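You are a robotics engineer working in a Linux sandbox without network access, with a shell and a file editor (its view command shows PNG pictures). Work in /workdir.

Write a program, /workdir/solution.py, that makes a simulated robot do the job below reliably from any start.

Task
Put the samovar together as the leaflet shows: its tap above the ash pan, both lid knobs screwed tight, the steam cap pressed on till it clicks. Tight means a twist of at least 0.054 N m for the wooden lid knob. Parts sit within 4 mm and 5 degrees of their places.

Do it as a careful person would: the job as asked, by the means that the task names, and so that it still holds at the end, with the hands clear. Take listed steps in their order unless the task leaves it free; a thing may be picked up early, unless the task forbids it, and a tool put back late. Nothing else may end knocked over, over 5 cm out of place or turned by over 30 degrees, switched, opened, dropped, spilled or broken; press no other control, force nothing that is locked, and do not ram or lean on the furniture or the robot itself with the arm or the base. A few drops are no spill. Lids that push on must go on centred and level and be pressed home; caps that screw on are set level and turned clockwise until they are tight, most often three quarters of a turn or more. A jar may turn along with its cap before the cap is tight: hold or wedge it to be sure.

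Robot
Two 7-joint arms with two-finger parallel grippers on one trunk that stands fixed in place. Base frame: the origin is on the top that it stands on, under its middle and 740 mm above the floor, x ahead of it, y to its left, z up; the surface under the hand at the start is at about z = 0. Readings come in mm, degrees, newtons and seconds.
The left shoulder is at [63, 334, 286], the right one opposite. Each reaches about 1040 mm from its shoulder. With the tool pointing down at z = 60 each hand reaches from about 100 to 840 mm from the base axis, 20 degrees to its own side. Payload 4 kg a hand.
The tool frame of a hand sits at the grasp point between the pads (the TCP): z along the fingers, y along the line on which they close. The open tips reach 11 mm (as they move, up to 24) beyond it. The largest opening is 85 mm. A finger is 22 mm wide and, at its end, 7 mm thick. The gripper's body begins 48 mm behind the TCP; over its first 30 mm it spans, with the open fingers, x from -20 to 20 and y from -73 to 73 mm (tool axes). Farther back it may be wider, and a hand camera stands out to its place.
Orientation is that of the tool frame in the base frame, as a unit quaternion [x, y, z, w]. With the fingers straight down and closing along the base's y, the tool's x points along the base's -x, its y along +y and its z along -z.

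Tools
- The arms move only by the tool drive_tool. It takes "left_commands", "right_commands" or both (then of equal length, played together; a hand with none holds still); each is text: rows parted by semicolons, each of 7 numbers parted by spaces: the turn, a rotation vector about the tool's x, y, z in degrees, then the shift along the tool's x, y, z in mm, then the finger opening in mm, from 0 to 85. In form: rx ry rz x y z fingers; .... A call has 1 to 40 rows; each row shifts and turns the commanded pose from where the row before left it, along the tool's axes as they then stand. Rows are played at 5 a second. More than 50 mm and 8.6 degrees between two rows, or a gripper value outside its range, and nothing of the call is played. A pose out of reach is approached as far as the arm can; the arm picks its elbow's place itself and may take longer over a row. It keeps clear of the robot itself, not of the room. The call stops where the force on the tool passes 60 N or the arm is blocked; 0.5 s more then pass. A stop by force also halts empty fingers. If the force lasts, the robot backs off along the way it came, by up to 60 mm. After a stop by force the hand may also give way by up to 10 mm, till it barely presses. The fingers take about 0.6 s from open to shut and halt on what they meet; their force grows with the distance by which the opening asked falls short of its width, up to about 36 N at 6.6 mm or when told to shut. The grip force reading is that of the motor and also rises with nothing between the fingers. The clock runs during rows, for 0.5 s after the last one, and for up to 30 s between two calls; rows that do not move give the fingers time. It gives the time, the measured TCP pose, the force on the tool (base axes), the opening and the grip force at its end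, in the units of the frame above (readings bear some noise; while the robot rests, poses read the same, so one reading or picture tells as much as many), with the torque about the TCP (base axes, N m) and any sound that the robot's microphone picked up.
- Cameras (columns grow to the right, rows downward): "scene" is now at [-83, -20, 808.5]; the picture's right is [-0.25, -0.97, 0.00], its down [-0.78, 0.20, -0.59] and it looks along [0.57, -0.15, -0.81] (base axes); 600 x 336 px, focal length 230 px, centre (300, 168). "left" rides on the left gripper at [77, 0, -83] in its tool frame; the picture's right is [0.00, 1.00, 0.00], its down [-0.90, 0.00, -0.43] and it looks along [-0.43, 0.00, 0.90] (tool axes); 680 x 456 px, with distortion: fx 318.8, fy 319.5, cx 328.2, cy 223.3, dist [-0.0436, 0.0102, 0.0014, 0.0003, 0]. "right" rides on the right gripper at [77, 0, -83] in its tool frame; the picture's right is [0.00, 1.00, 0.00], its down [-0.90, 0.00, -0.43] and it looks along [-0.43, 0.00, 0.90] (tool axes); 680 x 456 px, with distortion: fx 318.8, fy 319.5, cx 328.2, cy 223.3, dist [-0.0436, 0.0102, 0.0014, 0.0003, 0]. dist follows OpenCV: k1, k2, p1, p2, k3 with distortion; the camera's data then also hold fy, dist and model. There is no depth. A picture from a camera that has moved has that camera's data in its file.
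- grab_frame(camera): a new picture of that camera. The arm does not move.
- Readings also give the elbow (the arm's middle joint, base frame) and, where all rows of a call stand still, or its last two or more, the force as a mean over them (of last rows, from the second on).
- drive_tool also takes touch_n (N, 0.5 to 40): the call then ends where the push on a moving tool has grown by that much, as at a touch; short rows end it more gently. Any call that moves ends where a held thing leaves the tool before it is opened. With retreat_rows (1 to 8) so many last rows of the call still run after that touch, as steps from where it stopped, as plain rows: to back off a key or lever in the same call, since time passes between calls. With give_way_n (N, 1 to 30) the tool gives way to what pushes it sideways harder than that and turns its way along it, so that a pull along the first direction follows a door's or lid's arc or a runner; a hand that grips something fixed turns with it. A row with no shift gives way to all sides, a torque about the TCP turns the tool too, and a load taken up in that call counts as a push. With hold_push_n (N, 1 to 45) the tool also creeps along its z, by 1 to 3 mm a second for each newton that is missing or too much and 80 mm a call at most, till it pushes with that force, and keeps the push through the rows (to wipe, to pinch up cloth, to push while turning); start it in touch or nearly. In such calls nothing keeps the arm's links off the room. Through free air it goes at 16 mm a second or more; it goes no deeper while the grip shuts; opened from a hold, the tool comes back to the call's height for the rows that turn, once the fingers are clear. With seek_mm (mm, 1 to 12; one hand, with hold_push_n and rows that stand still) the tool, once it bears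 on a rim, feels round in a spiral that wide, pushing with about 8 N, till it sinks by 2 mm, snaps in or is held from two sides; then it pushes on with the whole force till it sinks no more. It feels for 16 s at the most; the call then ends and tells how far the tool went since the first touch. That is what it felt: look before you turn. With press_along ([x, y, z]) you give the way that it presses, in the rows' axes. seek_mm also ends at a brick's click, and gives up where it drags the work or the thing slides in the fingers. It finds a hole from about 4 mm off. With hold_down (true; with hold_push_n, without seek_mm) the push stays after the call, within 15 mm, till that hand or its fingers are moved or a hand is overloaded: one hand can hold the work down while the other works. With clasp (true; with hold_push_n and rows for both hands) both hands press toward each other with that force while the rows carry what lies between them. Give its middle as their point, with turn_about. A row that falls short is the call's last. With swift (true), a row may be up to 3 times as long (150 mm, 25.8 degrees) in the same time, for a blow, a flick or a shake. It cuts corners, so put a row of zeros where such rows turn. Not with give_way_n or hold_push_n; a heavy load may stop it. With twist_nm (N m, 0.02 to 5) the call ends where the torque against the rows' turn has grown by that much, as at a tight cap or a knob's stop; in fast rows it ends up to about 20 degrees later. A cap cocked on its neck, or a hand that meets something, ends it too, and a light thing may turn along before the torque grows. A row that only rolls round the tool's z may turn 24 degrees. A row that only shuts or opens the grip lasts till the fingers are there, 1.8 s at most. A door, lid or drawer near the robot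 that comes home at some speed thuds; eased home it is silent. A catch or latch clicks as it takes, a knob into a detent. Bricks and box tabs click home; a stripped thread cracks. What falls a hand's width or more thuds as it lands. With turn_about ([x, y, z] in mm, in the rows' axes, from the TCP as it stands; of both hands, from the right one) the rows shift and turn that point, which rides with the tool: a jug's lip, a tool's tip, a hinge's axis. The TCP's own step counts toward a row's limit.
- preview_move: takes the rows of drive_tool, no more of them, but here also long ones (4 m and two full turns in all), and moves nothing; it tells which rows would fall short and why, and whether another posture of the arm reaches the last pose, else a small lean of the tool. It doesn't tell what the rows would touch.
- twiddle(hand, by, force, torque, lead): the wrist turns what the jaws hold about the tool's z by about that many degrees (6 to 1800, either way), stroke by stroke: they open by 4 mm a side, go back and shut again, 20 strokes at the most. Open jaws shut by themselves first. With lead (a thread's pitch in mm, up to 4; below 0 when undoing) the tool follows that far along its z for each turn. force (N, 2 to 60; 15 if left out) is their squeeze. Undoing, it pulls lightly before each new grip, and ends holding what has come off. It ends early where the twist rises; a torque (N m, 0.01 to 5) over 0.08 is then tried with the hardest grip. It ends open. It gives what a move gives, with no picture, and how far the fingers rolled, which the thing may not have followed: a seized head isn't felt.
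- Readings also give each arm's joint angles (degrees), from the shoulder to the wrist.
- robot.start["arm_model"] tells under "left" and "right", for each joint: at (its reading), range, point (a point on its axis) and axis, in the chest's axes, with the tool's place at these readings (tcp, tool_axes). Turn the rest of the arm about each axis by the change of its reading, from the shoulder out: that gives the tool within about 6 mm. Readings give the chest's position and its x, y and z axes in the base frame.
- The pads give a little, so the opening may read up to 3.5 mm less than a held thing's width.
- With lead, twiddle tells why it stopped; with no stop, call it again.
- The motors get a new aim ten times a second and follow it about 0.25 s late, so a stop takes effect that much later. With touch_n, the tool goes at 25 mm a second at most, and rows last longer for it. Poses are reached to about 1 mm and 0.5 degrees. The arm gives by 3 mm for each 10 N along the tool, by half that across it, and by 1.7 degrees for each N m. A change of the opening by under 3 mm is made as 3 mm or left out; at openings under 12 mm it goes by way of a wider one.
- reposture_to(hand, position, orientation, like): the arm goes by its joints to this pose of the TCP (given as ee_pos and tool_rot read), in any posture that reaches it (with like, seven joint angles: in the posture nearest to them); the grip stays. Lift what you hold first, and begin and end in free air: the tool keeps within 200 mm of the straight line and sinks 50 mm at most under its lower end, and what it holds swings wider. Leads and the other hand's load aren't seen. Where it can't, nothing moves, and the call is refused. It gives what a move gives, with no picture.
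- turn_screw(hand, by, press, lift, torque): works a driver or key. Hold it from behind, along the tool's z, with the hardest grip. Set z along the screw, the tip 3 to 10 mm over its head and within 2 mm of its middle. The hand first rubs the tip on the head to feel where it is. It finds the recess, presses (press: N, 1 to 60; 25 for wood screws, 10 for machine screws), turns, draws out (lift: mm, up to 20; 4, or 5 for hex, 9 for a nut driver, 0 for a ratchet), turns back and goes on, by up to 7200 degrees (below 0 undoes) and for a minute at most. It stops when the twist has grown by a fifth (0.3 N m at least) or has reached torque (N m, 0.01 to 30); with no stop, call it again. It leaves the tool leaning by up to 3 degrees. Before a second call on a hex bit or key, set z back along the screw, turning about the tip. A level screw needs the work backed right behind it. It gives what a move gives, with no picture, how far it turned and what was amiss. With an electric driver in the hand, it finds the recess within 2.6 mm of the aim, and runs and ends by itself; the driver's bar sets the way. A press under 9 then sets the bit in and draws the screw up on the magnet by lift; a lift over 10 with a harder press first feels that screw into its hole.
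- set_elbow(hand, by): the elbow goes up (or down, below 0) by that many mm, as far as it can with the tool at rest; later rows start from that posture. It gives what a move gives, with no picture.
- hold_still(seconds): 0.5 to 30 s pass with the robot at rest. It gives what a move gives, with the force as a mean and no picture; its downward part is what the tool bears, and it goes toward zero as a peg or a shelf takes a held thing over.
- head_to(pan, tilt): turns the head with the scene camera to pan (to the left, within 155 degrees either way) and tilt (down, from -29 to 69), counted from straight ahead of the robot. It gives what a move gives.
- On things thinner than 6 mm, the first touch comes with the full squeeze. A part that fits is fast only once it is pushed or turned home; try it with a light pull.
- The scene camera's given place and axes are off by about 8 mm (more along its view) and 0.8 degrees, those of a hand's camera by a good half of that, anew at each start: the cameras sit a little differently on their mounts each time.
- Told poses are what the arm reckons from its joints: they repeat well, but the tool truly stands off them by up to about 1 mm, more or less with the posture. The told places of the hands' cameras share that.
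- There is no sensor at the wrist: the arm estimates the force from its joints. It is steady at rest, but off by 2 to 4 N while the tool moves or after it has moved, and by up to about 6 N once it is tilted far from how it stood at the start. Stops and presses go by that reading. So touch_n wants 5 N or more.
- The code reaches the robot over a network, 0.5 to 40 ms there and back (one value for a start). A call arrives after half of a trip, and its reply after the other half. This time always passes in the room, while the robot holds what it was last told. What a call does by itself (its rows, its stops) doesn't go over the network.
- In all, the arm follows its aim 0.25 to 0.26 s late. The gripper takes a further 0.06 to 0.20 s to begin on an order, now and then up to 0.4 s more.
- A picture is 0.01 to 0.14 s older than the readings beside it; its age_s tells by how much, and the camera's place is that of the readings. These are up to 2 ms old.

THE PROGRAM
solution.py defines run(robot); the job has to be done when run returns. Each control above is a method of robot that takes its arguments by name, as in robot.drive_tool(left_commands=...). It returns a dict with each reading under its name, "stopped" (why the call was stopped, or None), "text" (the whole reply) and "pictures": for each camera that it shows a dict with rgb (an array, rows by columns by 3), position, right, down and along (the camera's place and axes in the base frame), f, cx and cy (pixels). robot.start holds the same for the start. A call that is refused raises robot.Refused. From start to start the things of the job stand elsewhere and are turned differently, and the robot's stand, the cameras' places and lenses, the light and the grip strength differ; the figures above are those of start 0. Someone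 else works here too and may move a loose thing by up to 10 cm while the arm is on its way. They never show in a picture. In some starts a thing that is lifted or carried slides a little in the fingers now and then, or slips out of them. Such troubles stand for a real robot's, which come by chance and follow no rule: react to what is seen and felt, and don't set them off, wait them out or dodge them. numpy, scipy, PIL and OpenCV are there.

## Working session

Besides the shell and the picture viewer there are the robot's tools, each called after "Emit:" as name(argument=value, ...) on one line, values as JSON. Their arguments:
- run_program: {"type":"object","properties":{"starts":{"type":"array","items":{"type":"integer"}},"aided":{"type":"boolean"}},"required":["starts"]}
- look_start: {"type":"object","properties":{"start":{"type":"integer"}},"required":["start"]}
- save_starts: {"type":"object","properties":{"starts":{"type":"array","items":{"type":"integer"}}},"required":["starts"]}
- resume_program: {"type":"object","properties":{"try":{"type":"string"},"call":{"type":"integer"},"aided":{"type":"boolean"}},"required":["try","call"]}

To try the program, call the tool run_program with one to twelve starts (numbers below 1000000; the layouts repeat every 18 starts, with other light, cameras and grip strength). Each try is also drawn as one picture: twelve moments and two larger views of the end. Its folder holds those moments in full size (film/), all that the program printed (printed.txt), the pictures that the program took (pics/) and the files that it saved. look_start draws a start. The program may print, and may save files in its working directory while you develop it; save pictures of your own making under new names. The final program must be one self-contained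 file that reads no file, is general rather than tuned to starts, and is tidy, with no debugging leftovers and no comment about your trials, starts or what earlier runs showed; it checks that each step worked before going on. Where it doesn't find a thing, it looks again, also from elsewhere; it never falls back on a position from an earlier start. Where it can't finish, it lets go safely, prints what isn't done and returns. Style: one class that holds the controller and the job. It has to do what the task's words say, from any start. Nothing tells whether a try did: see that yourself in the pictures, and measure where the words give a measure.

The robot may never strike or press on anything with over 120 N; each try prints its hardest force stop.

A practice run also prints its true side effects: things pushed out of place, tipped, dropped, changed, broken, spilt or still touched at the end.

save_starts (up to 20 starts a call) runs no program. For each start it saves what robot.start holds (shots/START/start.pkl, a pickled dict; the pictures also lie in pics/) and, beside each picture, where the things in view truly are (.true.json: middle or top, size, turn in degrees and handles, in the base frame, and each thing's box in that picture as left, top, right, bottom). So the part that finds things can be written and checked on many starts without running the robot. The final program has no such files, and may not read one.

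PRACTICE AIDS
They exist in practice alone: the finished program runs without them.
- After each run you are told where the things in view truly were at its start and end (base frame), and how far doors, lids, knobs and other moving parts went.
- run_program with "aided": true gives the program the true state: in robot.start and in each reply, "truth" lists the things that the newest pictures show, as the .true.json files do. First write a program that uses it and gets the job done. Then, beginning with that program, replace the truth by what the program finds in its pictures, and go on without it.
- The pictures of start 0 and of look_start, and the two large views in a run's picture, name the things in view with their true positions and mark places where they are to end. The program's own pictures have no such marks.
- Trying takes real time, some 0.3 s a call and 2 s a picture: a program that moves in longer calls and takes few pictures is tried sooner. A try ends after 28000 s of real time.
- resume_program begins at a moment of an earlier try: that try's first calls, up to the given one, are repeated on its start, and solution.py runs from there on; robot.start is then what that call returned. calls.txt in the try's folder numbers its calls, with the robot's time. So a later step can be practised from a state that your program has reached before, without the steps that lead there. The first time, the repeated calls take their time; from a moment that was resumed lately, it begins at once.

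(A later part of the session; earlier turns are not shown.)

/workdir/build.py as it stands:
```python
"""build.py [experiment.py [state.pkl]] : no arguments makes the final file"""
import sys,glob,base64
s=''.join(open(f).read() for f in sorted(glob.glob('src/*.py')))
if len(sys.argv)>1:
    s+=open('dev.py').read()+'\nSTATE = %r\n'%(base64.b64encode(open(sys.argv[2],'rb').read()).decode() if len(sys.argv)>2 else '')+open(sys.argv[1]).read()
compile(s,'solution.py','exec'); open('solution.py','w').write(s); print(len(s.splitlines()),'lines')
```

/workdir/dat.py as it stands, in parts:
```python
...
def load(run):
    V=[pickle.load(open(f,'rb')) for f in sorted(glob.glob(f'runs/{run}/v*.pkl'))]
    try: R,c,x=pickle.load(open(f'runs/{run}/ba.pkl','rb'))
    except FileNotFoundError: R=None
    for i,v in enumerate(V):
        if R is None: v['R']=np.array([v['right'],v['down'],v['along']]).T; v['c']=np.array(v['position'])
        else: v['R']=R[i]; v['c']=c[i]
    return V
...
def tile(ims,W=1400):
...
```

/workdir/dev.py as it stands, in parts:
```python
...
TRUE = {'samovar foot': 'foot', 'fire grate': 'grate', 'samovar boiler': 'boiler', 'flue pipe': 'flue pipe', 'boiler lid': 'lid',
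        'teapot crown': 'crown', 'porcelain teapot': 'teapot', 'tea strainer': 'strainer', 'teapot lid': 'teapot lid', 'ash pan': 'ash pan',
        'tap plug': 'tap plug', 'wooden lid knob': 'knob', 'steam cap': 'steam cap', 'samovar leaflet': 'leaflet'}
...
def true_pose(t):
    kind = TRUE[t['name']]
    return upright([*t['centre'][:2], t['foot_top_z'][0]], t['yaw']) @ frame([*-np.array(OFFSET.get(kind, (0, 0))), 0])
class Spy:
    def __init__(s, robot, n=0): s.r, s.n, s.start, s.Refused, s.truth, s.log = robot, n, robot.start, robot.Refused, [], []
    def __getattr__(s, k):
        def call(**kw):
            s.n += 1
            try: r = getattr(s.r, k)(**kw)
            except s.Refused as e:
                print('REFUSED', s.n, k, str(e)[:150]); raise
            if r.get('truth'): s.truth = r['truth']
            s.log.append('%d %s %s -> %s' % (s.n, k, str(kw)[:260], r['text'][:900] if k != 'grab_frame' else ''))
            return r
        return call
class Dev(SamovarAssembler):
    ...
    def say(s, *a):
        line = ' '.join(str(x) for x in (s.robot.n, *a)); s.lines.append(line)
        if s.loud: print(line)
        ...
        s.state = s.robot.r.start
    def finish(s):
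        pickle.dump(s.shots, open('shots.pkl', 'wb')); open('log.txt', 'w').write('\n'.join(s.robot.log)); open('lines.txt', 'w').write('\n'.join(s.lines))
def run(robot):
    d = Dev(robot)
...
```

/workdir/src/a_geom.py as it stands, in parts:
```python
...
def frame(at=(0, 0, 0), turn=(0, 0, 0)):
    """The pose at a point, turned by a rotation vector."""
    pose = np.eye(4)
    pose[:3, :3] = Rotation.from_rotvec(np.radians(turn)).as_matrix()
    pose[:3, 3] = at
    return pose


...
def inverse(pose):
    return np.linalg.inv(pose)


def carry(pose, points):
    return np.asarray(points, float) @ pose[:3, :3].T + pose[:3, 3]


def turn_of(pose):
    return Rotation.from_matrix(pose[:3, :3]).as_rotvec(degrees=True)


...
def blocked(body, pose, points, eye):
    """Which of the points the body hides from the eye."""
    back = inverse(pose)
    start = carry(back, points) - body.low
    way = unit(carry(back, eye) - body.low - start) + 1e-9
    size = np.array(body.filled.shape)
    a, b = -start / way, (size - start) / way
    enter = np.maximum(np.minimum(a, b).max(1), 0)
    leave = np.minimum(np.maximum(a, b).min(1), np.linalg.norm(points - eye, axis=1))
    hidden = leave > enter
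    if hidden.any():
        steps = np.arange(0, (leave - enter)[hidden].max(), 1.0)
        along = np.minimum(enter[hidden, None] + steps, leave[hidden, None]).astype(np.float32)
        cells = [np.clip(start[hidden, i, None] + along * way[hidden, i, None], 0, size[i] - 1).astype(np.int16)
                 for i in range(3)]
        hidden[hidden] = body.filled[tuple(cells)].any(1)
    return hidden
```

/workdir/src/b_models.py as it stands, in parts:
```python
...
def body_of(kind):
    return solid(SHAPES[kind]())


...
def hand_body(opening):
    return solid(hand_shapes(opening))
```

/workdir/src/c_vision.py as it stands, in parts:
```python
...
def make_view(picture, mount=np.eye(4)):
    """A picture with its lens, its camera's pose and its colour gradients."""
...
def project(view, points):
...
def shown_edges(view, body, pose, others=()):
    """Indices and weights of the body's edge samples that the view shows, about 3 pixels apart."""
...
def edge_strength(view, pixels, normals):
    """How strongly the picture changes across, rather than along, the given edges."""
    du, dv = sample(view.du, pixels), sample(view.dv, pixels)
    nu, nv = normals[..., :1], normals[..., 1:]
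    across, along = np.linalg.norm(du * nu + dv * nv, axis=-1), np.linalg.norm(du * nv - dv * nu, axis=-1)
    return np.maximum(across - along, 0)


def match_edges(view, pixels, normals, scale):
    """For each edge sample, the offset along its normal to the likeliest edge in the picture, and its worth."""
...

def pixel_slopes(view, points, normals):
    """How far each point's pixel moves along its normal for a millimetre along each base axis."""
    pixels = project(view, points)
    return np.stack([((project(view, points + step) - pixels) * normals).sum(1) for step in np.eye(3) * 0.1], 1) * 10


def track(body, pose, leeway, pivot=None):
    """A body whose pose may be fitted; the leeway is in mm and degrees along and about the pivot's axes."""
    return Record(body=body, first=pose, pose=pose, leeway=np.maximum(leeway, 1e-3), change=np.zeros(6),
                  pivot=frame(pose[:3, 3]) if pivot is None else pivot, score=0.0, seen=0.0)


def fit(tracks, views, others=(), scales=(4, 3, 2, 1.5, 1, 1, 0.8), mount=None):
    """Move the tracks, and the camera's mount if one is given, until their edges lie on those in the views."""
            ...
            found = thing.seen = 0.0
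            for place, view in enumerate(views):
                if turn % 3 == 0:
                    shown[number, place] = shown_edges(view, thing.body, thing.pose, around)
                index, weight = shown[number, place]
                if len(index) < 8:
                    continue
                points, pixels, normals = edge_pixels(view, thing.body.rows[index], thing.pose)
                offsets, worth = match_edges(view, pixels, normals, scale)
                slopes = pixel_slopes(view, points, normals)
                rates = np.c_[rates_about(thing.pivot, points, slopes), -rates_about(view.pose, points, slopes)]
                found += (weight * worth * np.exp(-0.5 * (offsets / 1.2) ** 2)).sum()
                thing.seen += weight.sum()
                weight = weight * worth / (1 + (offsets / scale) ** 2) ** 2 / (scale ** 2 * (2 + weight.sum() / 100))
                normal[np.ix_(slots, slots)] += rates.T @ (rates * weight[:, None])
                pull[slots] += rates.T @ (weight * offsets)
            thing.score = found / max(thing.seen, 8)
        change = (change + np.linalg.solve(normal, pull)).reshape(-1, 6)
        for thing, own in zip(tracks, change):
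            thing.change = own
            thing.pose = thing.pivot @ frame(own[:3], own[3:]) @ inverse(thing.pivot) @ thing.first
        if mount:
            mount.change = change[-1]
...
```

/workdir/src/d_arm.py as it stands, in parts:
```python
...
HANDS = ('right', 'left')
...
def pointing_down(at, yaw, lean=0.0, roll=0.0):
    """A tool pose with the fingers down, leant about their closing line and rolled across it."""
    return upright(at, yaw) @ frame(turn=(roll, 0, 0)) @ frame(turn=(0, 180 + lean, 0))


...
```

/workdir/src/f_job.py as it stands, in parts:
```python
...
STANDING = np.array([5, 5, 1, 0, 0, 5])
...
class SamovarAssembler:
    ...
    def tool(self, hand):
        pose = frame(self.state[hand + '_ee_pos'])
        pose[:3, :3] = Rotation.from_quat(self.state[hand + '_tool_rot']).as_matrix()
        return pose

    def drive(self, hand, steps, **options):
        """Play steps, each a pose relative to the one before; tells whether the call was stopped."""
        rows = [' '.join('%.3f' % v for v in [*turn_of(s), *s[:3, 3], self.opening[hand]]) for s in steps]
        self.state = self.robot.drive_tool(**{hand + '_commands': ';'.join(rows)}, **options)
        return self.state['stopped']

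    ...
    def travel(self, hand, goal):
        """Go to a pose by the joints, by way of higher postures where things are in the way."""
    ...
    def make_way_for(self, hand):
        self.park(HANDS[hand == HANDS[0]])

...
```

View /workdir/runs/009_start0/film.png

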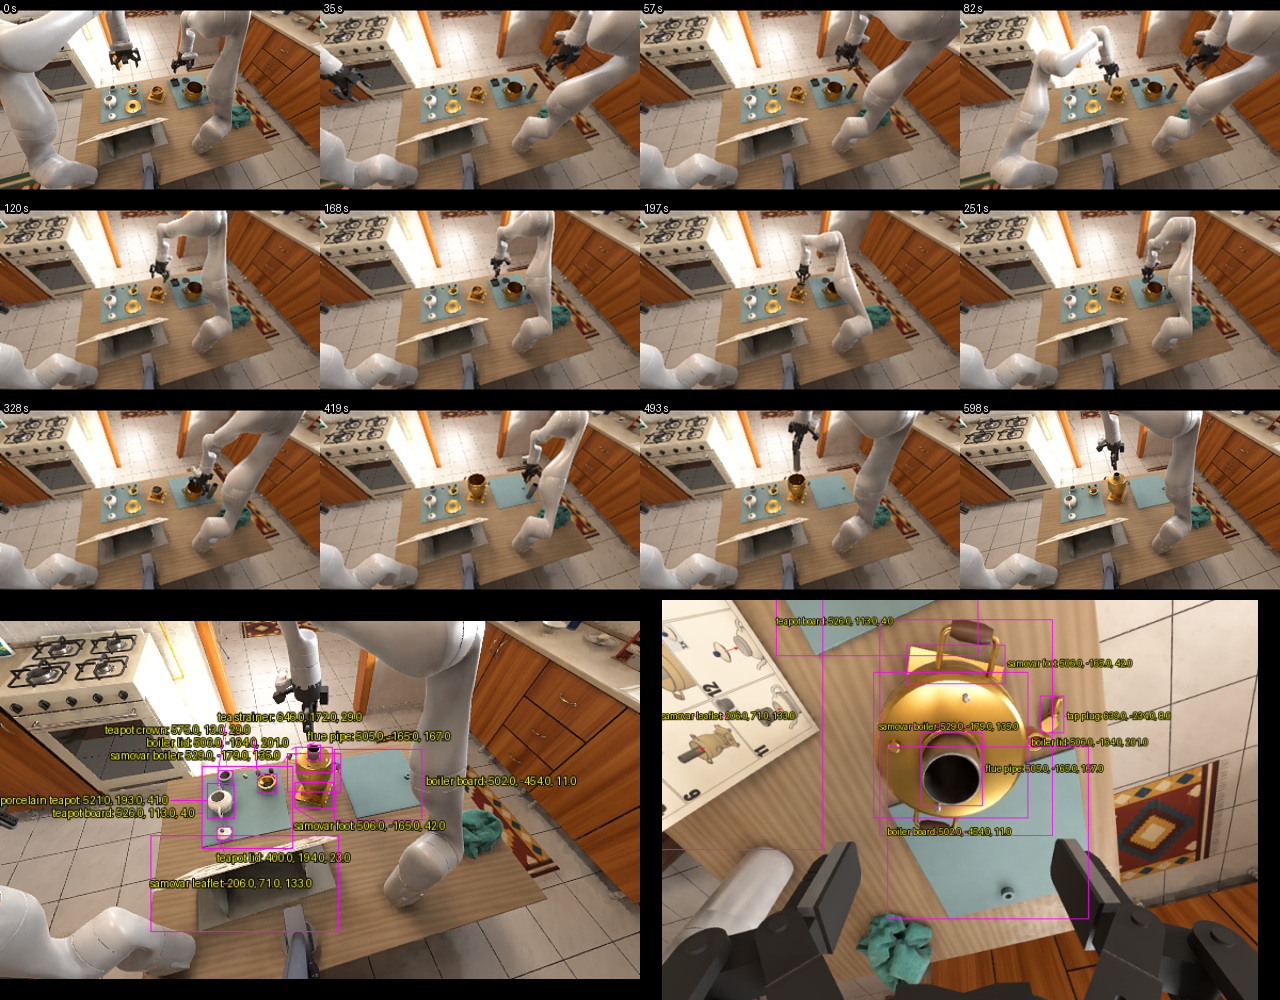

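```bash
cd /workdir && ls -la --time-style=full-iso runs/009_start0 | head -20; ls -la --time-style=full-iso runs/009_start0/pics | awk '{print $7,$9}' | grep png | sed -n '4,60p' | cut -c1-8,19-23 | tr '\n' ' '; echo; python - <<'EOF'
import collections
L=[l.split() for l in open('/workdir/runs/009_start0/calls.txt')]
t=0;c=collections.Counter();n=collections.Counter()
for l in L:
    c[l[3]]+=float(l[1])-t;n[l[3]]+=1;t=float(l[1])
print(c,n)
EOF
grep -A16 -E '^161 ' runs/009_start0/log.txt | cut -c1-300 | tail -16; cat runs/009_start0/pics/160_right.json
```

```text
total 2240
drwxr-xr-x  4 agent agent    4096 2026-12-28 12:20:23.182563490 +0000 .
drwxr-xr-x 20 agent agent    4096 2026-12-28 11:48:10.342492846 +0000 ..
-rw-r--r--  1 agent agent    6657 1970-01-01 00:00:00.000000000 +0000 calls.txt
drwxr-xr-x  2 agent agent    4096 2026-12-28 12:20:23.066563486 +0000 film
-rw-r--r--  1 agent agent 1779133 1970-01-01 00:00:00.000000000 +0000 film.png
-rw-r--r--  1 agent agent    3536 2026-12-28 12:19:18.877964790 +0000 lines.txt
-rw-r--r--  1 agent agent  220193 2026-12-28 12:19:18.877853100 +0000 log.txt
drwxr-xr-x  2 agent agent    4096 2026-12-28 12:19:18.705902031 +0000 pics
-rw-r--r--  1 agent agent    3537 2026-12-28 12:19:18.866561139 +0000 printed.txt
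-rw-r--r--  1 agent agent  175722 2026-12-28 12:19:18.875840680 +0000 shots.pkl
-rw-r--r--  1 agent agent   49210 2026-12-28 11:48:10.347683463 +0000 solution.py
-rw-r--r--  1 agent agent    3201 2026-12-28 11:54:49.882052329 +0000 state047.pkl
-rw-r--r--  1 agent agent    3194 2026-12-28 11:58:33.818073332 +0000 state090.pkl
-rw-r--r--  1 agent agent    3194 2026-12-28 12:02:42.011849338 +0000 state130.pkl
-rw-r--r--  1 agent agent    3194 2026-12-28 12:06:46.514641105 +0000 state170.pkl
-rw-r--r--  1 agent agent    3194 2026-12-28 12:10:06.096353809 +0000 state208.pkl
-rw-r--r--  1 agent agent    3194 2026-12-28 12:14:41.745212889 +0000 state248.pkl
-rw-r--r--  1 agent agent    3195 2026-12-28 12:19:18.874561140 +0000 state290.pkl
00:00:00 007_ 00:00:00 011_ 00:00:00 015_ 00:00:00 020_ 00:00:00 024_ 00:00:00 028_ 00:00:00 034_ 00:00:00 038_ 00:00:00 042_ 00:00:00 046_ 00:00:00 052_ 00:00:00 056_ 00:00:00 059_ 00:00:00 063_ 00:00:00 067_ 00:00:00 071_ 00:00:00 075_ 00:00:00 079_ 00:00:00 082_ 00:00:00 092_ 00:00:00 102_ 00:00:00 110_ 00:00:00 114_ 00:00:00 118_ 00:00:00 122_ 00:00:00 125_ 00:00:00 137_ 00:00:00 147_ 00:00:00 155_ 00:00:00 158_ 00:00:00 163_ 00:00:00 166_ 00:00:00 170_ 00:00:00 181_ 00:00:00 191_ 00:00:00 199_ 00:00:00 202_ 00:00:00 206_ 00:00:00 212_ 00:00:00 216_ 00:00:00 223_ 00:00:00 232_ 00:00:00 240_ 00:00:00 243_ 00:00:00 247_ 00:00:00 251_ 00:00:00 254_ 00:00:00 265_ 00:00:00 275_ 00:00:00 282_ 00:00:00 286_ 00:00:00 290_ 00:00:00 293_ 00:00:00 297_ 00:00:00 308_ 00:00:00 319_ 00:00:00 327_ 
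Counter({'reposture_to': 378.19999999999993, 'drive_tool': 161.20000000000007, 'hold_still': 58.30000000000004, 'grab_frame': 0.0}) Counter({'drive_tool': 109, 'reposture_to': 65, 'hold_still': 58, 'grab_frame': 58})
left_ee_pos: [300.2, 540.3, 379.7]
left_tool_rot: [1.0, 0.0, 0.0, -0.002]
left_ft_force: [-1.1, -0.4, 0.3]
left_wrist_torque: [0.2, -0.4, -0.12]
left_width: 85.3
left_grip_force: 0.1
left_joint angles: [-33.7, 0.4, 7.7, 92.8, 0.1, 86.7, 41.4]
left_elbow: [60.0, 337.2, 707.0]
right_ee_pos: [455.0, -132.8, 196.4]
right_tool_rot: [0.875, 0.478, -0.033, -0.06]
right_ft_force: [0.5, -0.3, -4.3]
right_wrist_torque: [0.13, 0.19, 0.09]
right_width: 4.1
right_grip_force: 32.6
right_joint angles: [20.4, 27.3, -2.1, 92.7, -6.1, 64.7, 37.7]
right_elbow: [242.9, -268.0, 660.0]cat: runs/009_start0/pics/160_right.json: No such file or directory
```

```bash
cd /workdir && cat > off.py <<'EOF'
"""offline helpers: from off import *"""
import glob,json,pickle,time,re
for f in sorted(glob.glob('src/*.py')): exec(open(f).read())
STATE=''; exec(open('dev.py').read().split('class Spy')[0])
import dat
np.set_printoptions(precision=2,suppress=True,linewidth=200)
def mount_of(c): return frame(c[:3],c[3:])
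def load_run(run,only=None):
    shots=pickle.load(open(f'runs/{run}/shots.pkl','rb'))
    files=sorted([f for f in glob.glob(f'runs/{run}/pics/*.png') if not f.split('/')[-1].startswith('000_') and 'scene' not in f],key=lambda f:int(f.split('/')[-1].split('_')[0]))[-len(shots):]
    V={}
    for s,f in zip(shots,files):
        if only is not None and s['n'] not in only: continue
        p=json.load(open(f[:-4]+'.json')); p['rgb']=cv2.imread(f)[...,::-1]
        v=make_view(p,mount_of(s['mount'])); v.hand=s['hand']; v.tool=s['tool']; v.screens=[(hand_body(round(s['w'])),s['tool'])]; v.s=s; v.n=s['n']; V[s['n']]=v
    return V
def truths(*lists):
    out={}
    for l in lists:
        for t in l or []:
            k=TRUE.get(t['name'])
            if k=='knob': k='knob%d'%min([i for i in range(9) if 'knob%d'%i not in out or np.linalg.norm(out['knob%d'%i][:2,3]-t['centre'][:2])<5])
            if k: out[k]=true_pose(t)
    return out
def kind_of(k): return 'knob' if 'knob' in k else k
def overlay(v,items,focus=None,W=None,margin=12):
    """items: (body,pose) list; focus: index of the item to zoom on"""
    P=[]
    for i,(b,T) in enumerate(items):
        idx,w=shown_edges(v,b,T,[x for j,x in enumerate(items) if j!=i]); P.append((project(v,carry(T,b.rows[idx,:3])),w))
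    lo,hi,k=np.zeros(2),v.size-1.,1
    if focus is not None and len(P[focus][0]): lo=P[focus][0].min(0)-margin; hi=P[focus][0].max(0)+margin
    if W: k=W/(hi-lo).max()
    im=cv2.warpAffine(v.rgb[...,::-1].copy(),np.array([[-k,0,hi[0]*k],[0,-k,hi[1]*k]]),tuple(((hi-lo)*k).astype(int).tolist()),flags=cv2.INTER_CUBIC)
    for px,w in P:
        for p,ww in zip((hi-px)*k,w): cv2.circle(im,tuple(np.round(p*8).astype(int).tolist()),7,(255,0,255) if ww==1 else (255,255,0),-1,cv2.LINE_AA,3)
    cv2.putText(im,str(getattr(v,'n','')),(2,12),0,.45,(0,0,255)); return im
def show(ims,name='a',W=1400): cv2.imwrite(f'pics/{name}.png',dat.tile(ims,W))
EOF
python - <<'EOF'
s=open('/workdir/src/c_vision.py').read()
s=s.replace('''def pixel_slopes(''','''def sweep_edges(view, pixels, normals, weight, reach):
    """Like match_edges, but for the one shift of all samples together that puts most of them on edges."""
    line = np.linspace(-reach, reach, 25)
    shifts, stride = np.stack(np.meshgrid(line, line), -1).reshape(-1, 2), len(pixels) // 120 + 1
    strength = edge_strength(view, pixels[::stride] + shifts[:, None], normals[::stride])
    scores = strength / (strength + 5) @ weight[::stride] / weight[::stride].sum()
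    return normals @ shifts[scores.argmax()], np.full(len(pixels), scores.max() - np.median(scores))


def pixel_slopes(''')
s=s.replace('''                offsets, worth = match_edges(view, pixels, normals, scale)
''','''                if scale > 3:
                    offsets, worth = sweep_edges(view, pixels, normals, weight, scale)
                else:
                    offsets, worth = match_edges(view, pixels, normals, scale)
''')
s=s.replace('''                weight = weight * worth / (1 + (offsets / scale) ** 2) ** 2 / (scale ** 2 * (2 + weight.sum() / 100))
''','''                doubt = 1 + (offsets / scale) ** 2 if scale <= 3 else 1 + 4 * np.mean(offsets ** 2) / scale ** 2
                weight = weight * worth / (doubt ** 2 * min(scale, 1.5) ** 2 * (2 + weight.sum() / 100))
''')
open('/workdir/src/c_vision.py','w').write(s)
EOF
cat > t1.py <<'EOF'
from off import *
V=load_run('009_start0',range(48))
tr=truths(*[v.s['truth'] for v in V.values()]); tr.pop('leaflet')
for h in HANDS:
  for sub in ('all','survey','foot'):
    vs=[v for v in V.values() if v.hand==h]; vs={'all':vs,'survey':vs[:3],'foot':vs[3:]}[sub]
    for v in vs: v.pose=v.told
    m=Record(change=np.zeros(6)); T=[track(body_of(kind_of(k)),p,STANDING) for k,p in tr.items() if sub!='foot' or k=='foot']; t=time.process_time()
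    fit(T,vs,scales=(18,8,4,2,1.5,1,1,.8),mount=m); print(h,sub,m.change,round(time.process_time()-t,1))
    if sub=='all':
        for k,t in zip(tr,T): print('   ',k,round(t.score,2),int(t.seen),t.change[[0,1,2,5]])
EOF
python t1.py
```

```text
right all [ 0.99  1.23 -0.47 -0.19  0.19  0.16] 1.4
    foot 0.0 0 [0. 0. 0. 0.]
    grate 0.73 9 [ 1.53  1.53 -0.05 -0.  ]
    boiler 0.0 0 [0. 0. 0. 0.]
    flue pipe 0.0 0 [0. 0. 0. 0.]
    lid 0.0 0 [0. 0. 0. 0.]
    crown 0.0 0 [0. 0. 0. 0.]
    teapot 0.0 0 [0. 0. 0. 0.]
    strainer 0.0 0 [0. 0. 0. 0.]
    teapot lid 0.0 0 [0. 0. 0. 0.]
    ash pan 0.0 0 [0. 0. 0. 0.]
    tap plug 0.0 0 [0. 0. 0. 0.]
    knob0 0.0 0 [0. 0. 0. 0.]
    knob1 0.0 0 [0. 0. 0. 0.]
    steam cap 0.0 0 [0. 0. 0. 0.]
right survey [0. 0. 0. 0. 0. 0.] 0.8
right foot [0. 0. 0. 0. 0. 0.] 0.2
left all [ 4.67 -1.1   3.52  0.13  0.5  -0.34] 1.7
    foot 0.56 2379 [ 0.35  1.17 -1.09 -0.02]
    grate 0.67 200 [ 1.8   0.33 -0.48  0.05]
    boiler 0.54 453 [ 1.57  0.41 -0.36  0.27]
    flue pipe 0.0 0 [0. 0. 0. 0.]
    lid 0.69 1357 [ 0.43  1.33  0.15 -0.05]
    crown 0.68 1218 [0.66 1.45 0.35 0.29]
    teapot 0.69 734 [ 2.09  1.87  0.67 -0.34]
    strainer 0.55 410 [ 0.45  1.96  0.02 -0.12]
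    teapot lid 0.84 306 [0.19 1.75 0.32 0.03]
    ash pan 0.66 373 [ 1.8   1.12 -0.71 -0.09]
    tap plug 0.0 0 [0. 0. 0. 0.]
    knob0 0.82 193 [ 0.55  2.07  0.59 -0.15]
    knob1 0.8 139 [ 0.84  2.15  0.42 -0.07]
    steam cap 0.78 86 [ 0.33  2.27  0.35 -0.05]
left survey [ 4.87 -0.58  2.73  0.24  0.51 -0.16] 0.7
left foot [ 5.08  0.76  1.07  0.34  0.29 -0.18] 0.2
```

```bash
cd /workdir && python - <<'EOF'
from off import *
V=load_run('009_start0',range(48))
for v in V.values(): M=inverse(v.tool)@v.told; print(v.n,v.hand,M[:3,3],turn_of(M),v.s['w'])
EOF
ls runs/009_start0/pics | grep png | head -20 | tr '\n' ' '; grep -n grab runs/009_start0/calls.txt | head -5
```

```text
5 left [ 76.53  -0.71 -82.75] [-19.96 -19.91  88.38] 85.3
8 left [ 76.26   0.42 -82.68] [-19.92 -20.03  88.39] 85.3
11 left [ 77.36  -0.38 -82.9 ] [-19.85 -19.9   88.4 ] 85.3
15 right [ 76.33  -0.3  -84.15] [-19.96 -19.94  88.36] 85.3
18 right [ 76.79  -0.41 -84.22] [-19.96 -19.92  88.4 ] 85.3
21 right [ 76.39   0.25 -83.95] [-19.99 -19.93  88.43] 85.3
25 left [ 76.9    0.77 -82.79] [-19.96 -19.94  88.42] 85.3
28 left [ 76.3   -0.25 -82.86] [-19.97 -19.87  88.32] 85.3
31 left [ 77.26  -0.6  -82.85] [-19.91 -19.9   88.34] 85.3
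34 left [ 77.5    0.37 -83.03] [-19.96 -20.    88.35] 85.3
38 right [ 76.81   0.44 -84.28] [-20.06 -20.    88.35] 85.3
41 right [ 76.27   0.17 -83.89] [-20.1  -19.97  88.42] 85.3
44 right [ 76.49  -0.18 -84.3 ] [-19.93 -19.96  88.45] 85.3
47 right [ 77.09  -0.27 -84.47] [-20.05 -19.92  88.47] 85.3
000_left.png 000_right.png 000_scene.png 007_left.png 011_left.png 015_left.png 020_right.png 024_right.png 028_right.png 034_left.png 038_left.png 042_left.png 046_left.png 052_right.png 056_right.png 059_right.png 063_right.png 067_right.png 071_right.png 075_right.png 5:5 24.0 s grab_frame
8:8 28.9 s grab_frame
11:11 36.0 s grab_frame
15:15 46.2 s grab_frame
18:18 51.1 s grab_frame
```

```bash
cd /workdir && sed -i 's/np.linalg.norm(points - eye, axis=1))$/np.linalg.norm(points - eye, axis=1) - 25)/' src/a_geom.py && python t1.py | grep -v -E '^    (knob|steam|tea|str)' && python - <<'EOF'
from off import *
V=load_run('009_start0')
for h in HANDS:
    vs=[v for v in V.values() if v.hand==h]
    A=np.vstack([np.c_[v.told[:3,:3],np.eye(3)] for v in vs]); b=np.concatenate([v.tool[:3,3]-v.told[:3,3] for v in vs])
    x=np.linalg.lstsq(A,b,rcond=None)[0]; r=(b-A@x).reshape(-1,3); print(h,x,r.std(0))
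    Ms=Rotation.from_matrix([v.told[:3,:3].T@v.tool[:3,:3] for v in vs]); e=np.array([v.tool[:3,:3]@(Ms.mean().inv()*m).as_rotvec(degrees=True) for v,m in zip(vs,Ms)]); print(e.mean(0),e.std(0), Ms.mean().inv().as_matrix().round(4).tolist())
EOF
```

```text
right all [-2.49  1.29 -3.52 -0.36  0.23  0.65] 1.8
    foot 0.54 2871 [-1.09  0.14 -1.01 -0.15]
    grate 0.61 480 [-0.    0.32 -0.05  0.08]
    boiler 0.62 1491 [ 0.08 -0.42  1.16  0.2 ]
    flue pipe 0.58 241 [-0.8  -0.66  0.27  0.14]
    lid 0.66 1336 [-1.21  0.39 -0.06 -0.13]
    crown 0.67 1157 [-0.78  0.61  0.11  0.11]
    ash pan 0.63 749 [ 0.33 -0.01 -0.21 -0.07]
    tap plug 0.36 57 [-0.37 -0.29  0.02 -1.51]
right survey [-0.89  1.5  -4.14 -0.33  0.06  0.77] 0.9
right foot [-2.65  3.7  -3.55  0.22  0.28  0.4 ] 0.2
left all [ 4.67 -1.1   3.52  0.13  0.5  -0.34] 1.6
    foot 0.56 2379 [ 0.35  1.17 -1.09 -0.02]
    grate 0.67 200 [ 1.8   0.33 -0.48  0.05]
    boiler 0.54 453 [ 1.57  0.41 -0.36  0.27]
    flue pipe 0.0 0 [0. 0. 0. 0.]
    lid 0.69 1357 [ 0.43  1.33  0.15 -0.05]
    crown 0.68 1218 [0.66 1.45 0.35 0.29]
    ash pan 0.66 373 [ 1.8   1.12 -0.71 -0.09]
    tap plug 0.0 0 [0. 0. 0. 0.]
left survey [ 4.87 -0.58  2.73  0.24  0.51 -0.16] 0.6
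left foot [ 5.08  0.76  1.07  0.34  0.29 -0.18] 0.2
right [ -0.02  33.64 108.04   0.4   -0.27  -1.09] [0.14 0.12 0.19]
[-0.01  0.03 -0.  ] [0.04 0.04 0.05] [[0.0002, -0.9027, -0.4302], [1.0, 0.0002, 0.0001], [-0.0, -0.4302, 0.9027]]
left [ -0.09  33.78 108.1    0.3   -0.63   0.33] [0.07 0.08 0.08]
[-0.01  0.01  0.  ] [0.05 0.02 0.04] [[0.0003, -0.9032, -0.4292], [1.0, 0.0003, 0.0], [0.0001, -0.4292, 0.9032]]
```

```bash
cd /workdir && cat > lg.py <<'EOF'
"""lg.py RUN FROM TO : compact call log"""
import re,sys,numpy as np
np.set_printoptions(precision=1,suppress=True,linewidth=200)
txt=open(f'runs/{sys.argv[1]}/log.txt').read(); hand='right'
for m in re.finditer(r'^(\d+) (\w+) (\{.*?) -> (.*?)(?=^\d+ \w+ \{|\Z)',txt,re.S|re.M):
    n=int(m[1]); h=re.search(r"'(left|right)",m[3]); hand=h[1] if h else hand
    if not int(sys.argv[2])<=n<=int(sys.argv[3]) or m[2]=='grab_frame': continue
    g=lambda k:(re.search(hand+'_'+k+r': (.*)',m[4]) or [0,''])[1]
    rest=' '.join(l for l in m[4].split('\n') if l and not re.match(r'(left_|right_|time_s|chest|head)',l))
    a=re.search(r"position': (\[.*?\])",m[3]); a=np.array(eval(a[1])) if a else m[3][20:66] if m[2]=='drive_tool' else ''
    print(n,m[2][:5],a,(re.search(r'time_s: (\S+)',m[4]) or [0,''])[1],g('ee_pos'),'F',g('ft_force'),'T',g('wrist_torque'),'w',g('width'),rest[:200])
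EOF
python lg.py 009_start0 131 166 | cut -c1-250; python - <<'EOF'
import re,numpy as np
txt=open('/workdir/runs/009_start0/log.txt').read(); P=[]
for m in re.finditer(r'^(\d+) (\w+) (\{.*?) -> (.*?)(?=^\d+ \w+ \{|\Z)',txt,re.S|re.M):
    if m[2]!='grab_frame': P.append((m[2],np.array(eval(re.search(r'right_ee_pos: (.*)',m[4])[1]))))
for k in ('reposture_to','drive_tool'): print(k,[round(float(np.linalg.norm(b[1]-a[1])),1) for a,b in zip(P,P[1:]) if b[0]=='hold_still' and a[0]==k])
EOF
```

```text
131 drive 0.000 0.000 0.000 0.000 0.000 0.000 85.000'} 300.6 [502.2, -172.0, 180.3] F [-0.2, 0.1, 0.0] T [0.01, 0.18, -0.09] w 85.3 right joints allow a turn about the tool's z of: [280.0, -180.0]
132 repos [ 412.3 -429.2  259.3] 311.5 [412.1, -429.1, 259.6] F [0.8, -0.1, -0.6] T [0.19, 0.31, -0.11] w 85.3 
133 hold_  312.5 [412.1, -429.0, 259.5] F [0.9, 0.0, -0.7] T [0.17, 0.33, -0.11] w 85.3 
135 repos [ 432.8 -429.5  259.3] 321.1 [432.6, -429.5, 259.5] F [-0.1, 0.8, -0.5] T [-0.16, 0.12, -0.15] w 85.3 
136 hold_  322.1 [432.6, -429.5, 259.5] F [0.0, 0.9, -0.4] T [-0.16, 0.14, -0.15] w 85.3 
138 repos [ 363.2 -427.1  176. ] 328.1 [363.6, -427.5, 175.5] F [-1.1, -0.4, 0.1] T [0.05, -0.02, 0.16] w 85.3 
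139 hold_  329.1 [363.7, -427.5, 175.5] F [-0.9, -0.4, 0.2] T [0.05, 0.02, 0.16] w 85.3 
141 drive 0.000 0.000 0.000 0.000 0.000 0.000 25.000'} 330.6 [363.1, -427.4, 175.5] F [-1.1, -0.5, 0.2] T [0.22, -0.08, -0.03] w 24.8 right joints allow a turn about the tool's z of: [360.0, -150.0]
142 drive 0.054 0.108 0.489 2.370 1.826 12.313 25.000;0. 331.5 [363.6, -424.7, 163.6] F [0.1, 0.3, 1.0] T [-0.02, 0.08, 0.14] w 24.8 right joints allow a turn about the tool's z of: [360.0, -150.0]
143 drive 0.135 -0.007 0.010 -0.346 -0.286 0.593 25.000; 332.4 [363.3, -424.8, 162.4] F [0.2, 0.4, 0.8] T [-0.13, 0.04, 0.05] w 24.8 right joints allow a turn about the tool's z of: [360.0, -150.0]
144 drive -0.438 -0.089 -0.067 -0.240 -0.160 -0.635 25.0 333.3 [362.7, -425.6, 162.8] F [0.3, 0.5, 0.5] T [-0.13, 0.09, 0.07] w 24.8 right joints allow a turn about the tool's z of: [360.0, -150.0]
145 drive 0.019 -0.001 0.001 0.081 0.671 4.312 25.000;0. 335.4 [363.6, -425.2, 133.0] F [0.2, 0.1, 0.0] T [-0.07, 0.19, 0.01] w 24.8 right joints allow a turn about the tool's z of: [360.0, -150.0]
146 drive 0.135 -0.007 0.010 0.154 -0.268 0.785 25.000;0 336.3 [363.4, -424.8, 132.0] F [0.8, -0.3, 0.1] T [0.12, 0.23, 0.0] w 24.8 right joints allow a turn about the tool's z of: [360.0, -150.0]
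147 drive 0.135 -0.007 0.010 -0.242 -0.200 -0.234 25.000 337.2 [362.9, -424.7, 132.4] F [0.7, -0.6, 0.0] T [0.16, 0.24, 0.0] w 24.8 right joints allow a turn about the tool's z of: [360.0, -150.0]
148 drive 0.135 -0.007 0.010 -0.333 0.352 0.094 25.000;0 338.1 [363.1, -424.7, 132.4] F [0.8, -0.2, -0.7] T [0.14, 0.23, -0.02] w 24.8 right joints allow a turn about the tool's z of: [360.0, -150.0]
149 drive 0.000 0.000 0.000 0.000 0.000 0.000 0.000'} 339.0 [362.9, -425.1, 132.3] F [0.2, -1.6, -0.8] T [0.16, 0.24, -0.01] w 4.1 right joints allow a turn about the tool's z of: [360.0, -150.0]
150 hold_  340.0 [362.8, -425.0, 132.1] F [-0.2, -1.8, -0.7] T [0.17, 0.24, -0.03] w 4.1 
152 drive -0.000 -0.000 0.000 0.010 -1.152 -7.772 0.000; 342.4 [362.6, -424.8, 187.2] F [0.3, -0.1, -6.9] T [-0.11, 0.47, -0.12] w 4.1 right joints allow a turn about the tool's z of: [360.0, -80.0]
153 repos [ 455.2 -133.1  293.4] 346.6 [455.0, -132.6, 293.9] F [1.0, -0.8, -3.9] T [0.24, 0.4, -0.11] w 4.1 
154 repos [ 455.2 -133.1  233.4] 347.9 [455.1, -132.9, 232.7] F [0.7, -0.6, -5.2] T [0.19, 0.51, 0.04] w 4.1 
155 drive 0.018 0.015 0.054 -0.015 0.666 4.413 0.000;0.0 349.6 [455.1, -133.3, 210.8] F [-0.3, 0.1, -5.2] T [0.28, 0.45, 0.13] w 4.1 right joints allow a turn about the tool's z of: [270.0, -200.0]
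156 drive -0.167 0.031 -0.238 0.212 0.047 0.413 0.000;0. 350.5 [455.2, -133.3, 211.1] F [-0.2, 0.1, -5.2] T [0.29, 0.46, 0.14] w 4.1 right joints allow a turn about the tool's z of: [270.0, -200.0]
157 drive -0.167 0.031 -0.238 0.159 0.007 0.722 0.000;0. 351.4 [454.8, -133.2, 210.4] F [-0.2, 0.5, -4.7] T [0.15, 0.35, -0.02] w 4.1 right joints allow a turn about the tool's z of: [270.0, -200.0]
158 drive 0.155 -0.279 0.297 0.286 0.295 -0.025 0.000;0. 352.3 [455.8, -133.2, 209.5] F [0.1, 0.1, -4.8] T [0.25, 0.29, 0.0] w 4.1 right joints allow a turn about the tool's z of: [270.0, -200.0]
159 hold_  353.3 [455.8, -133.2, 209.6] F [0.0, 0.0, -4.8] T [0.25, 0.27, 0.0] w 4.1 
161 drive 0.019 0.013 0.027 -0.018 0.212 1.911 0.000;0.0 355.9 [455.0, -132.8, 196.4] F [0.5, -0.3, -4.3] T [0.13, 0.19, 0.09] w 4.1 right joints allow a turn about the tool's z of: [270.0, -200.0] stopped in row 10 (right hand): the force on the too
162 drive 0.000 0.000 0.000 0.000 0.000 0.000 11.000'} 356.9 [455.2, -132.7, 196.6] F [-0.6, 0.5, 1.5] T [-0.15, -0.02, 0.06] w 10.8 right joints allow a turn about the tool's z of: [270.0, -200.0]
163 drive 0.000 0.000 0.000 -0.031 -1.008 -6.842 11.000; 359.0 [455.6, -132.5, 244.1] F [-1.0, -0.3, -0.1] T [0.07, -0.16, -0.2] w 10.8 right joints allow a turn about the tool's z of: [260.0, -200.0]
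164 drive 0.000 0.000 0.000 0.000 0.000 0.000 85.000'} 360.3 [455.6, -132.5, 244.1] F [-1.0, -0.3, -0.1] T [0.07, -0.16, -0.2] w 85.3 right joints allow a turn about the tool's z of: [260.0, -200.0]
165 repos [ 509.1 -174.6  321.9] 367.3 [509.0, -174.2, 321.4] F [-1.3, -0.2, -0.5] T [0.12, -0.06, -0.09] w 85.3 
166 hold_  368.3 [509.0, -174.3, 321.5] F [-1.3, -0.2, -0.5] T [0.12, -0.06, -0.08] w 85.3 
reposture_to [0.0, 0.0, 0.0, 0.6, 0.1, 0.3, 0.0, 0.0, 0.0, 0.0, 0.1, 0.1, 0.2, 0.1, 0.4, 0.1, 0.2, 0.2, 0.2, 0.2, 0.1, 0.4, 0.2, 0.2, 0.1, 0.1, 0.1, 0.0, 0.1, 0.1, 0.2, 0.2, 0.5, 0.5, 0.3, 0.2, 0.5, 0.2, 0.2, 0.1, 0.1, 0.5, 0.1, 0.1, 0.9, 0.1]
drive_tool [0.0, 0.1, 0.1, 0.1, 0.2, 0.1, 0.0, 0.0, 0.0, 0.1, 0.2, 0.2]
```

```bash
cd /workdir && python - <<'EOF'
s=open('dev.py').read()
s=s.replace("            s.n += 1\n","            s.n += 1; t0 = time.time(); s.cpu.append(time.process_time() - s.c0)\n")
s=s.replace("            if r.get('truth')","            s.wall[k] = s.wall.get(k, 0) + time.time() - t0; s.c0 = time.process_time()\n            if r.get('truth')")
s=s.replace("robot.Refused, [], []\n","robot.Refused, [], []; s.wall = {}; s.cpu = []; s.c0 = time.process_time()\n")
s=s.replace("    def finish(s):\n","    def finish(s):\n        s.say('wall', {k: round(v) for k, v in s.robot.wall.items()}, 'cpu', round(sum(s.robot.cpu)), 'at', time.strftime('%H:%M:%S'))\n")
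open('dev.py','w').write(s)
EOF
cat > x2.py <<'EOF'
def experiment(d):
    h='right'; d.loud=False; d.say(time.strftime('%H:%M:%S')); d.make_way_for(h)
    G=pointing_down((480,-170,300),160); d.travel(h,G)
    def err(G): E=inverse(G)@d.tool(h); return np.r_[E[:3,3],turn_of(E)].round(2).tolist()
    d.say('arrive',err(G))
    for i in range(3): d.drive(h,[np.eye(4)]); d.say('zero',err(G))
    for sg in (1,-1):
        for i in range(5): S=frame((.3*sg,0,0)); G=G@S; d.drive(h,[S]); d.say('x',sg,err(G),d.state['right_elbow'])
    for i in range(3): d.drive(h,[np.eye(4)]*4); d.say('zero4',err(G))
    for i in range(6): S=frame((0,0,2)); G=G@S@S@S; d.drive(h,[S]*3); d.say('down',err(G),d.state['right_elbow'])
    for i in range(3): S=frame((0,0,1)); G=G@frame((0,0,6)); d.drive(h,[S]*6,touch_n=6); d.say('touch',err(G),d.state['right_elbow'])
    for i in range(4): S=frame((0,1*(-1)**(i//2),0)); G=G@S; d.drive(h,[S]); d.say('y',err(G))
    d.loud=True; print(d.lines[0])
EOF
python build.py x2.py
```

```text
984 lines
```

Emit:
run_program(starts=[0,2,6,8])

```text
start 0: the program ran to its end; ended at 42 s after 31 calls; force stops 0; side effects: none; picture: runs/010_start0/film.png
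truly, at the start (base frame, mm): samovar foot middle [506.0, -165.0, 42.0], turned 58.0 degrees; fire grate middle [609.0, -456.0, 22.0], turned 89.0 degrees; samovar boiler middle [449.0, -428.0, 71.0], turned 89.0 degrees; flue pipe middle [388.0, -564.0, 83.0], turned 89.0 degrees; boiler lid middle [445.0, 39.0, 19.0], turned 90.0 degrees; teapot crown middle [575.0, 13.0, 29.0], turned 90.0 degrees; porcelain teapot middle [521.0, 193.0, 41.0], turned 180.0 degrees; tea strainer middle [646.0, 172.0, 29.0], turned 90.0 degrees; teapot lid middle [400.0, 194.0, 23.0], turned 90.0 degrees; ash pan middle [610.0, -351.0, 21.0], turned 89.0 degrees; tap plug middle [485.0, -569.0, 35.0], turned 89.0 degrees; wooden lid knob middle [650.0, -13.0, 21.0], turned 90.0 degrees; wooden lid knob middle [650.0, 42.0, 21.0], turned 90.0 degrees; steam cap middle [651.0, 97.0, 17.0], turned 90.0 degrees; boiler board middle [501.0, -454.0, 11.0], turned 89.0 degrees; samovar leaflet middle [206.0, 71.0, 133.0], turned 93.0 degrees
truly, at the end (base frame, mm): samovar foot middle [506.0, -165.0, 42.0], turned 58.0 degrees; fire grate middle [609.0, -456.0, 22.0], turned 89.0 degrees; samovar boiler middle [449.0, -428.0, 71.0], turned 89.0 degrees; flue pipe middle [388.0, -564.0, 83.0], turned 89.0 degrees; boiler lid middle [445.0, 39.0, 19.0], turned 90.0 degrees; teapot crown middle [575.0, 13.0, 29.0], turned 90.0 degrees; porcelain teapot middle [521.0, 193.0, 41.0], turned 180.0 degrees; tea strainer middle [646.0, 172.0, 29.0], turned 90.0 degrees; teapot lid middle [400.0, 194.0, 23.0], turned 90.0 degrees; ash pan middle [610.0, -351.0, 21.0], turned 89.0 degrees; wooden lid knob middle [650.0, -13.0, 21.0], turned 90.0 degrees; wooden lid knob middle [650.0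, 42.0, 21.0], turned 90.0 degrees; steam cap middle [651.0, 97.0, 17.0], turned 90.0 degrees; boiler board middle [501.0, -454.0, 11.0], turned 89.0 degrees; teapot board middle [526.0, 113.0, 4.0], turned 90.0 degrees; samovar leaflet middle [206.0, 71.0, 133.0], turned 93.0 degrees
0 12:24:39
31 wall {'reposture_to': 42, 'drive_tool': 82} cpu 2 at 12:26:43

start 2: the program ran to its end; ended at 42 s after 31 calls; force stops 0; side effects: none; picture: runs/010_start2/film.png
truly, at the start (base frame, mm): samovar foot middle [474.0, -212.0, 42.0], turned 100.0 degrees; fire grate middle [614.0, -462.0, 22.0], turned 90.0 degrees; samovar boiler middle [453.0, -437.0, 71.0], turned 90.0 degrees; flue pipe middle [394.0, -575.0, 83.0], turned 90.0 degrees; boiler lid middle [443.0, 16.0, 19.0], turned 90.0 degrees; teapot crown middle [573.0, -9.0, 29.0], turned 90.0 degrees; porcelain teapot middle [519.0, 171.0, 41.0], turned 180.0 degrees; tea strainer middle [643.0, 151.0, 29.0], turned 90.0 degrees; teapot lid middle [397.0, 171.0, 23.0], turned 90.0 degrees; ash pan middle [613.0, -357.0, 21.0], turned 90.0 degrees; tap plug middle [491.0, -577.0, 35.0], turned 90.0 degrees; wooden lid knob middle [648.0, -34.0, 21.0], turned 90.0 degrees; wooden lid knob middle [648.0, 21.0, 21.0], turned 90.0 degrees; steam cap middle [648.0, 76.0, 17.0], turned 90.0 degrees; boiler board middle [506.0, -462.0, 11.0], turned 90.0 degrees; teapot board middle [523.0, 91.0, 4.0], turned 90.0 degrees
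truly, at the end (base frame, mm): samovar foot middle [474.0, -212.0, 42.0], turned 100.0 degrees; fire grate middle [614.0, -462.0, 22.0], turned 90.0 degrees; samovar boiler middle [453.0, -437.0, 71.0], turned 90.0 degrees; boiler lid middle [443.0, 16.0, 19.0], turned 90.0 degrees; teapot crown middle [573.0, -9.0, 29.0], turned 90.0 degrees; porcelain teapot middle [519.0, 171.0, 41.0], turned 180.0 degrees; tea strainer middle [643.0, 151.0, 29.0], turned 90.0 degrees; teapot lid middle [397.0, 171.0, 23.0], turned 90.0 degrees; ash pan middle [613.0, -357.0, 21.0], turned 90.0 degrees; wooden lid knob middle [648.0, -34.0, 21.0], turned 90.0 degrees; wooden lid knob middle [648.0, 21.0, 21.0], turned 90.0 degrees; steam cap middle [648.0, 76.0, 17.0], turned 90.0 degrees; teapot board middle [523.0, 91.0, 4.0], turned 90.0 degrees; boiler board middle [506.0, -462.0, 11.0], turned 90.0 degrees; samovar leaflet middle [196.0, 66.0, 133.0], turned 88.0 degrees
0 12:24:40
31 wall {'reposture_to': 40, 'drive_tool': 81} cpu 2 at 12:26:41

start 6: the program ran to its end; ended at 45 s after 31 calls; force stops 0; side effects: none; picture: runs/010_start6/film.png
truly, at the start (base frame, mm): samovar foot middle [474.0, -153.0, 42.0], turned 97.0 degrees; fire grate middle [611.0, -449.0, 22.0], turned 91.0 degrees; samovar boiler middle [450.0, -426.0, 71.0], turned 91.0 degrees; flue pipe middle [392.0, -564.0, 83.0], turned 91.0 degrees; boiler lid middle [443.0, 37.0, 19.0], turned 88.0 degrees; teapot crown middle [572.0, 6.0, 29.0], turned 88.0 degrees; porcelain teapot middle [524.0, 188.0, 41.0], turned 178.0 degrees; tea strainer middle [648.0, 163.0, 29.0], turned 88.0 degrees; teapot lid middle [403.0, 193.0, 23.0], turned 88.0 degrees; ash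 pan middle [608.0, -344.0, 21.0], turned 91.0 degrees; tap plug middle [489.0, -566.0, 35.0], turned 91.0 degrees; wooden lid knob middle [646.0, -22.0, 21.0], turned 88.0 degrees; wooden lid knob middle [648.0, 33.0, 21.0], turned 88.0 degrees; steam cap middle [650.0, 88.0, 17.0], turned 88.0 degrees; boiler board middle [503.0, -450.0, 11.0], turned 91.0 degrees; samovar leaflet middle [237.0, 56.0, 133.0], turned 87.0 degrees
truly, at the end (base frame, mm): samovar foot middle [474.0, -153.0, 42.0], turned 97.0 degrees; fire grate middle [611.0, -449.0, 22.0], turned 91.0 degrees; samovar boiler middle [450.0, -426.0, 71.0], turned 91.0 degrees; flue pipe middle [392.0, -564.0, 83.0], turned 91.0 degrees; boiler lid middle [443.0, 37.0, 19.0], turned 88.0 degrees; teapot crown middle [572.0, 6.0, 29.0], turned 88.0 degrees; porcelain teapot middle [524.0, 188.0, 41.0], turned 178.0 degrees; tea strainer middle [648.0, 163.0, 29.0], turned 88.0 degrees; teapot lid middle [403.0, 193.0, 23.0], turned 88.0 degrees; ash pan middle [608.0, -344.0, 21.0], turned 91.0 degrees; wooden lid knob middle [646.0, -22.0, 21.0], turned 88.0 degrees; wooden lid knob middle [648.0, 33.0, 21.0], turned 88.0 degrees; steam cap middle [650.0, 88.0, 17.0], turned 88.0 degrees; samovar leaflet middle [237.0, 56.0, 133.0], turned 87.0 degrees; teapot board middle [526.0, 108.0, 4.0], turned 88.0 degrees; boiler board middle [503.0, -450.0, 11.0], turned 91.0 degrees
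0 12:24:40
31 wall {'reposture_to': 49, 'drive_tool': 83} cpu 2 at 12:26:52

start 8: the program ran to its end; ended at 42 s after 31 calls; force stops 0; side effects: none; picture: runs/010_start8/film.png
truly, at the start (base frame, mm): samovar foot middle [502.0, -192.0, 42.0], turned 99.0 degrees; fire grate middle [618.0, -449.0, 22.0], turned 95.0 degrees; samovar boiler middle [456.0, -438.0, 71.0], turned 95.0 degrees; flue pipe middle [408.0, -579.0, 83.0], turned 95.0 degrees; boiler lid middle [435.0, 15.0, 19.0], turned 90.0 degrees; teapot crown middle [565.0, -10.0, 29.0], turned 90.0 degrees; porcelain teapot middle [510.0, 170.0, 41.0], turned 180.0 degrees; tea strainer middle [635.0, 150.0, 29.0], turned 90.0 degrees; teapot lid middle [389.0, 170.0, 23.0], turned 90.0 degrees; ash pan middle [608.0, -345.0, 21.0], turned 95.0 degrees; tap plug middle [505.0, -574.0, 35.0], turned 95.0 degrees; wooden lid knob middle [640.0, -35.0, 21.0], turned 90.0 degrees; wooden lid knob middle [640.0, 20.0, 21.0], turned 90.0 degrees; steam cap middle [640.0, 75.0, 17.0], turned 90.0 degrees; boiler board middle [511.0, -458.0, 11.0], turned 95.0 degrees; samovar leaflet middle [227.0, 79.0, 133.0], turned 86.0 degrees
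truly, at the end (base frame, mm): samovar foot middle [502.0, -192.0, 42.0], turned 99.0 degrees; fire grate middle [618.0, -449.0, 22.0], turned 95.0 degrees; samovar boiler middle [456.0, -438.0, 71.0], turned 95.0 degrees; boiler lid middle [435.0, 15.0, 19.0], turned 90.0 degrees; teapot crown middle [565.0, -10.0, 29.0], turned 90.0 degrees; porcelain teapot middle [510.0, 170.0, 41.0], turned 180.0 degrees; tea strainer middle [635.0, 150.0, 29.0], turned 90.0 degrees; teapot lid middle [389.0, 170.0, 23.0], turned 90.0 degrees; ash pan middle [608.0, -345.0, 21.0], turned 95.0 degrees; wooden lid knob middle [640.0, -35.0, 21.0], turned 90.0 degrees; wooden lid knob middle [640.0, 20.0, 21.0], turned 90.0 degrees; steam cap middle [640.0, 75.0, 17.0], turned 90.0 degrees; teapot board middle [515.0, 90.0, 4.0], turned 90.0 degrees; boiler board middle [511.0, -458.0, 11.0], turned 95.0 degrees; samovar leaflet middle [227.0, 79.0, 133.0], turned 86.0 degrees
0 12:24:39
31 wall {'reposture_to': 41, 'drive_tool': 87} cpu 2 at 12:26:47
```

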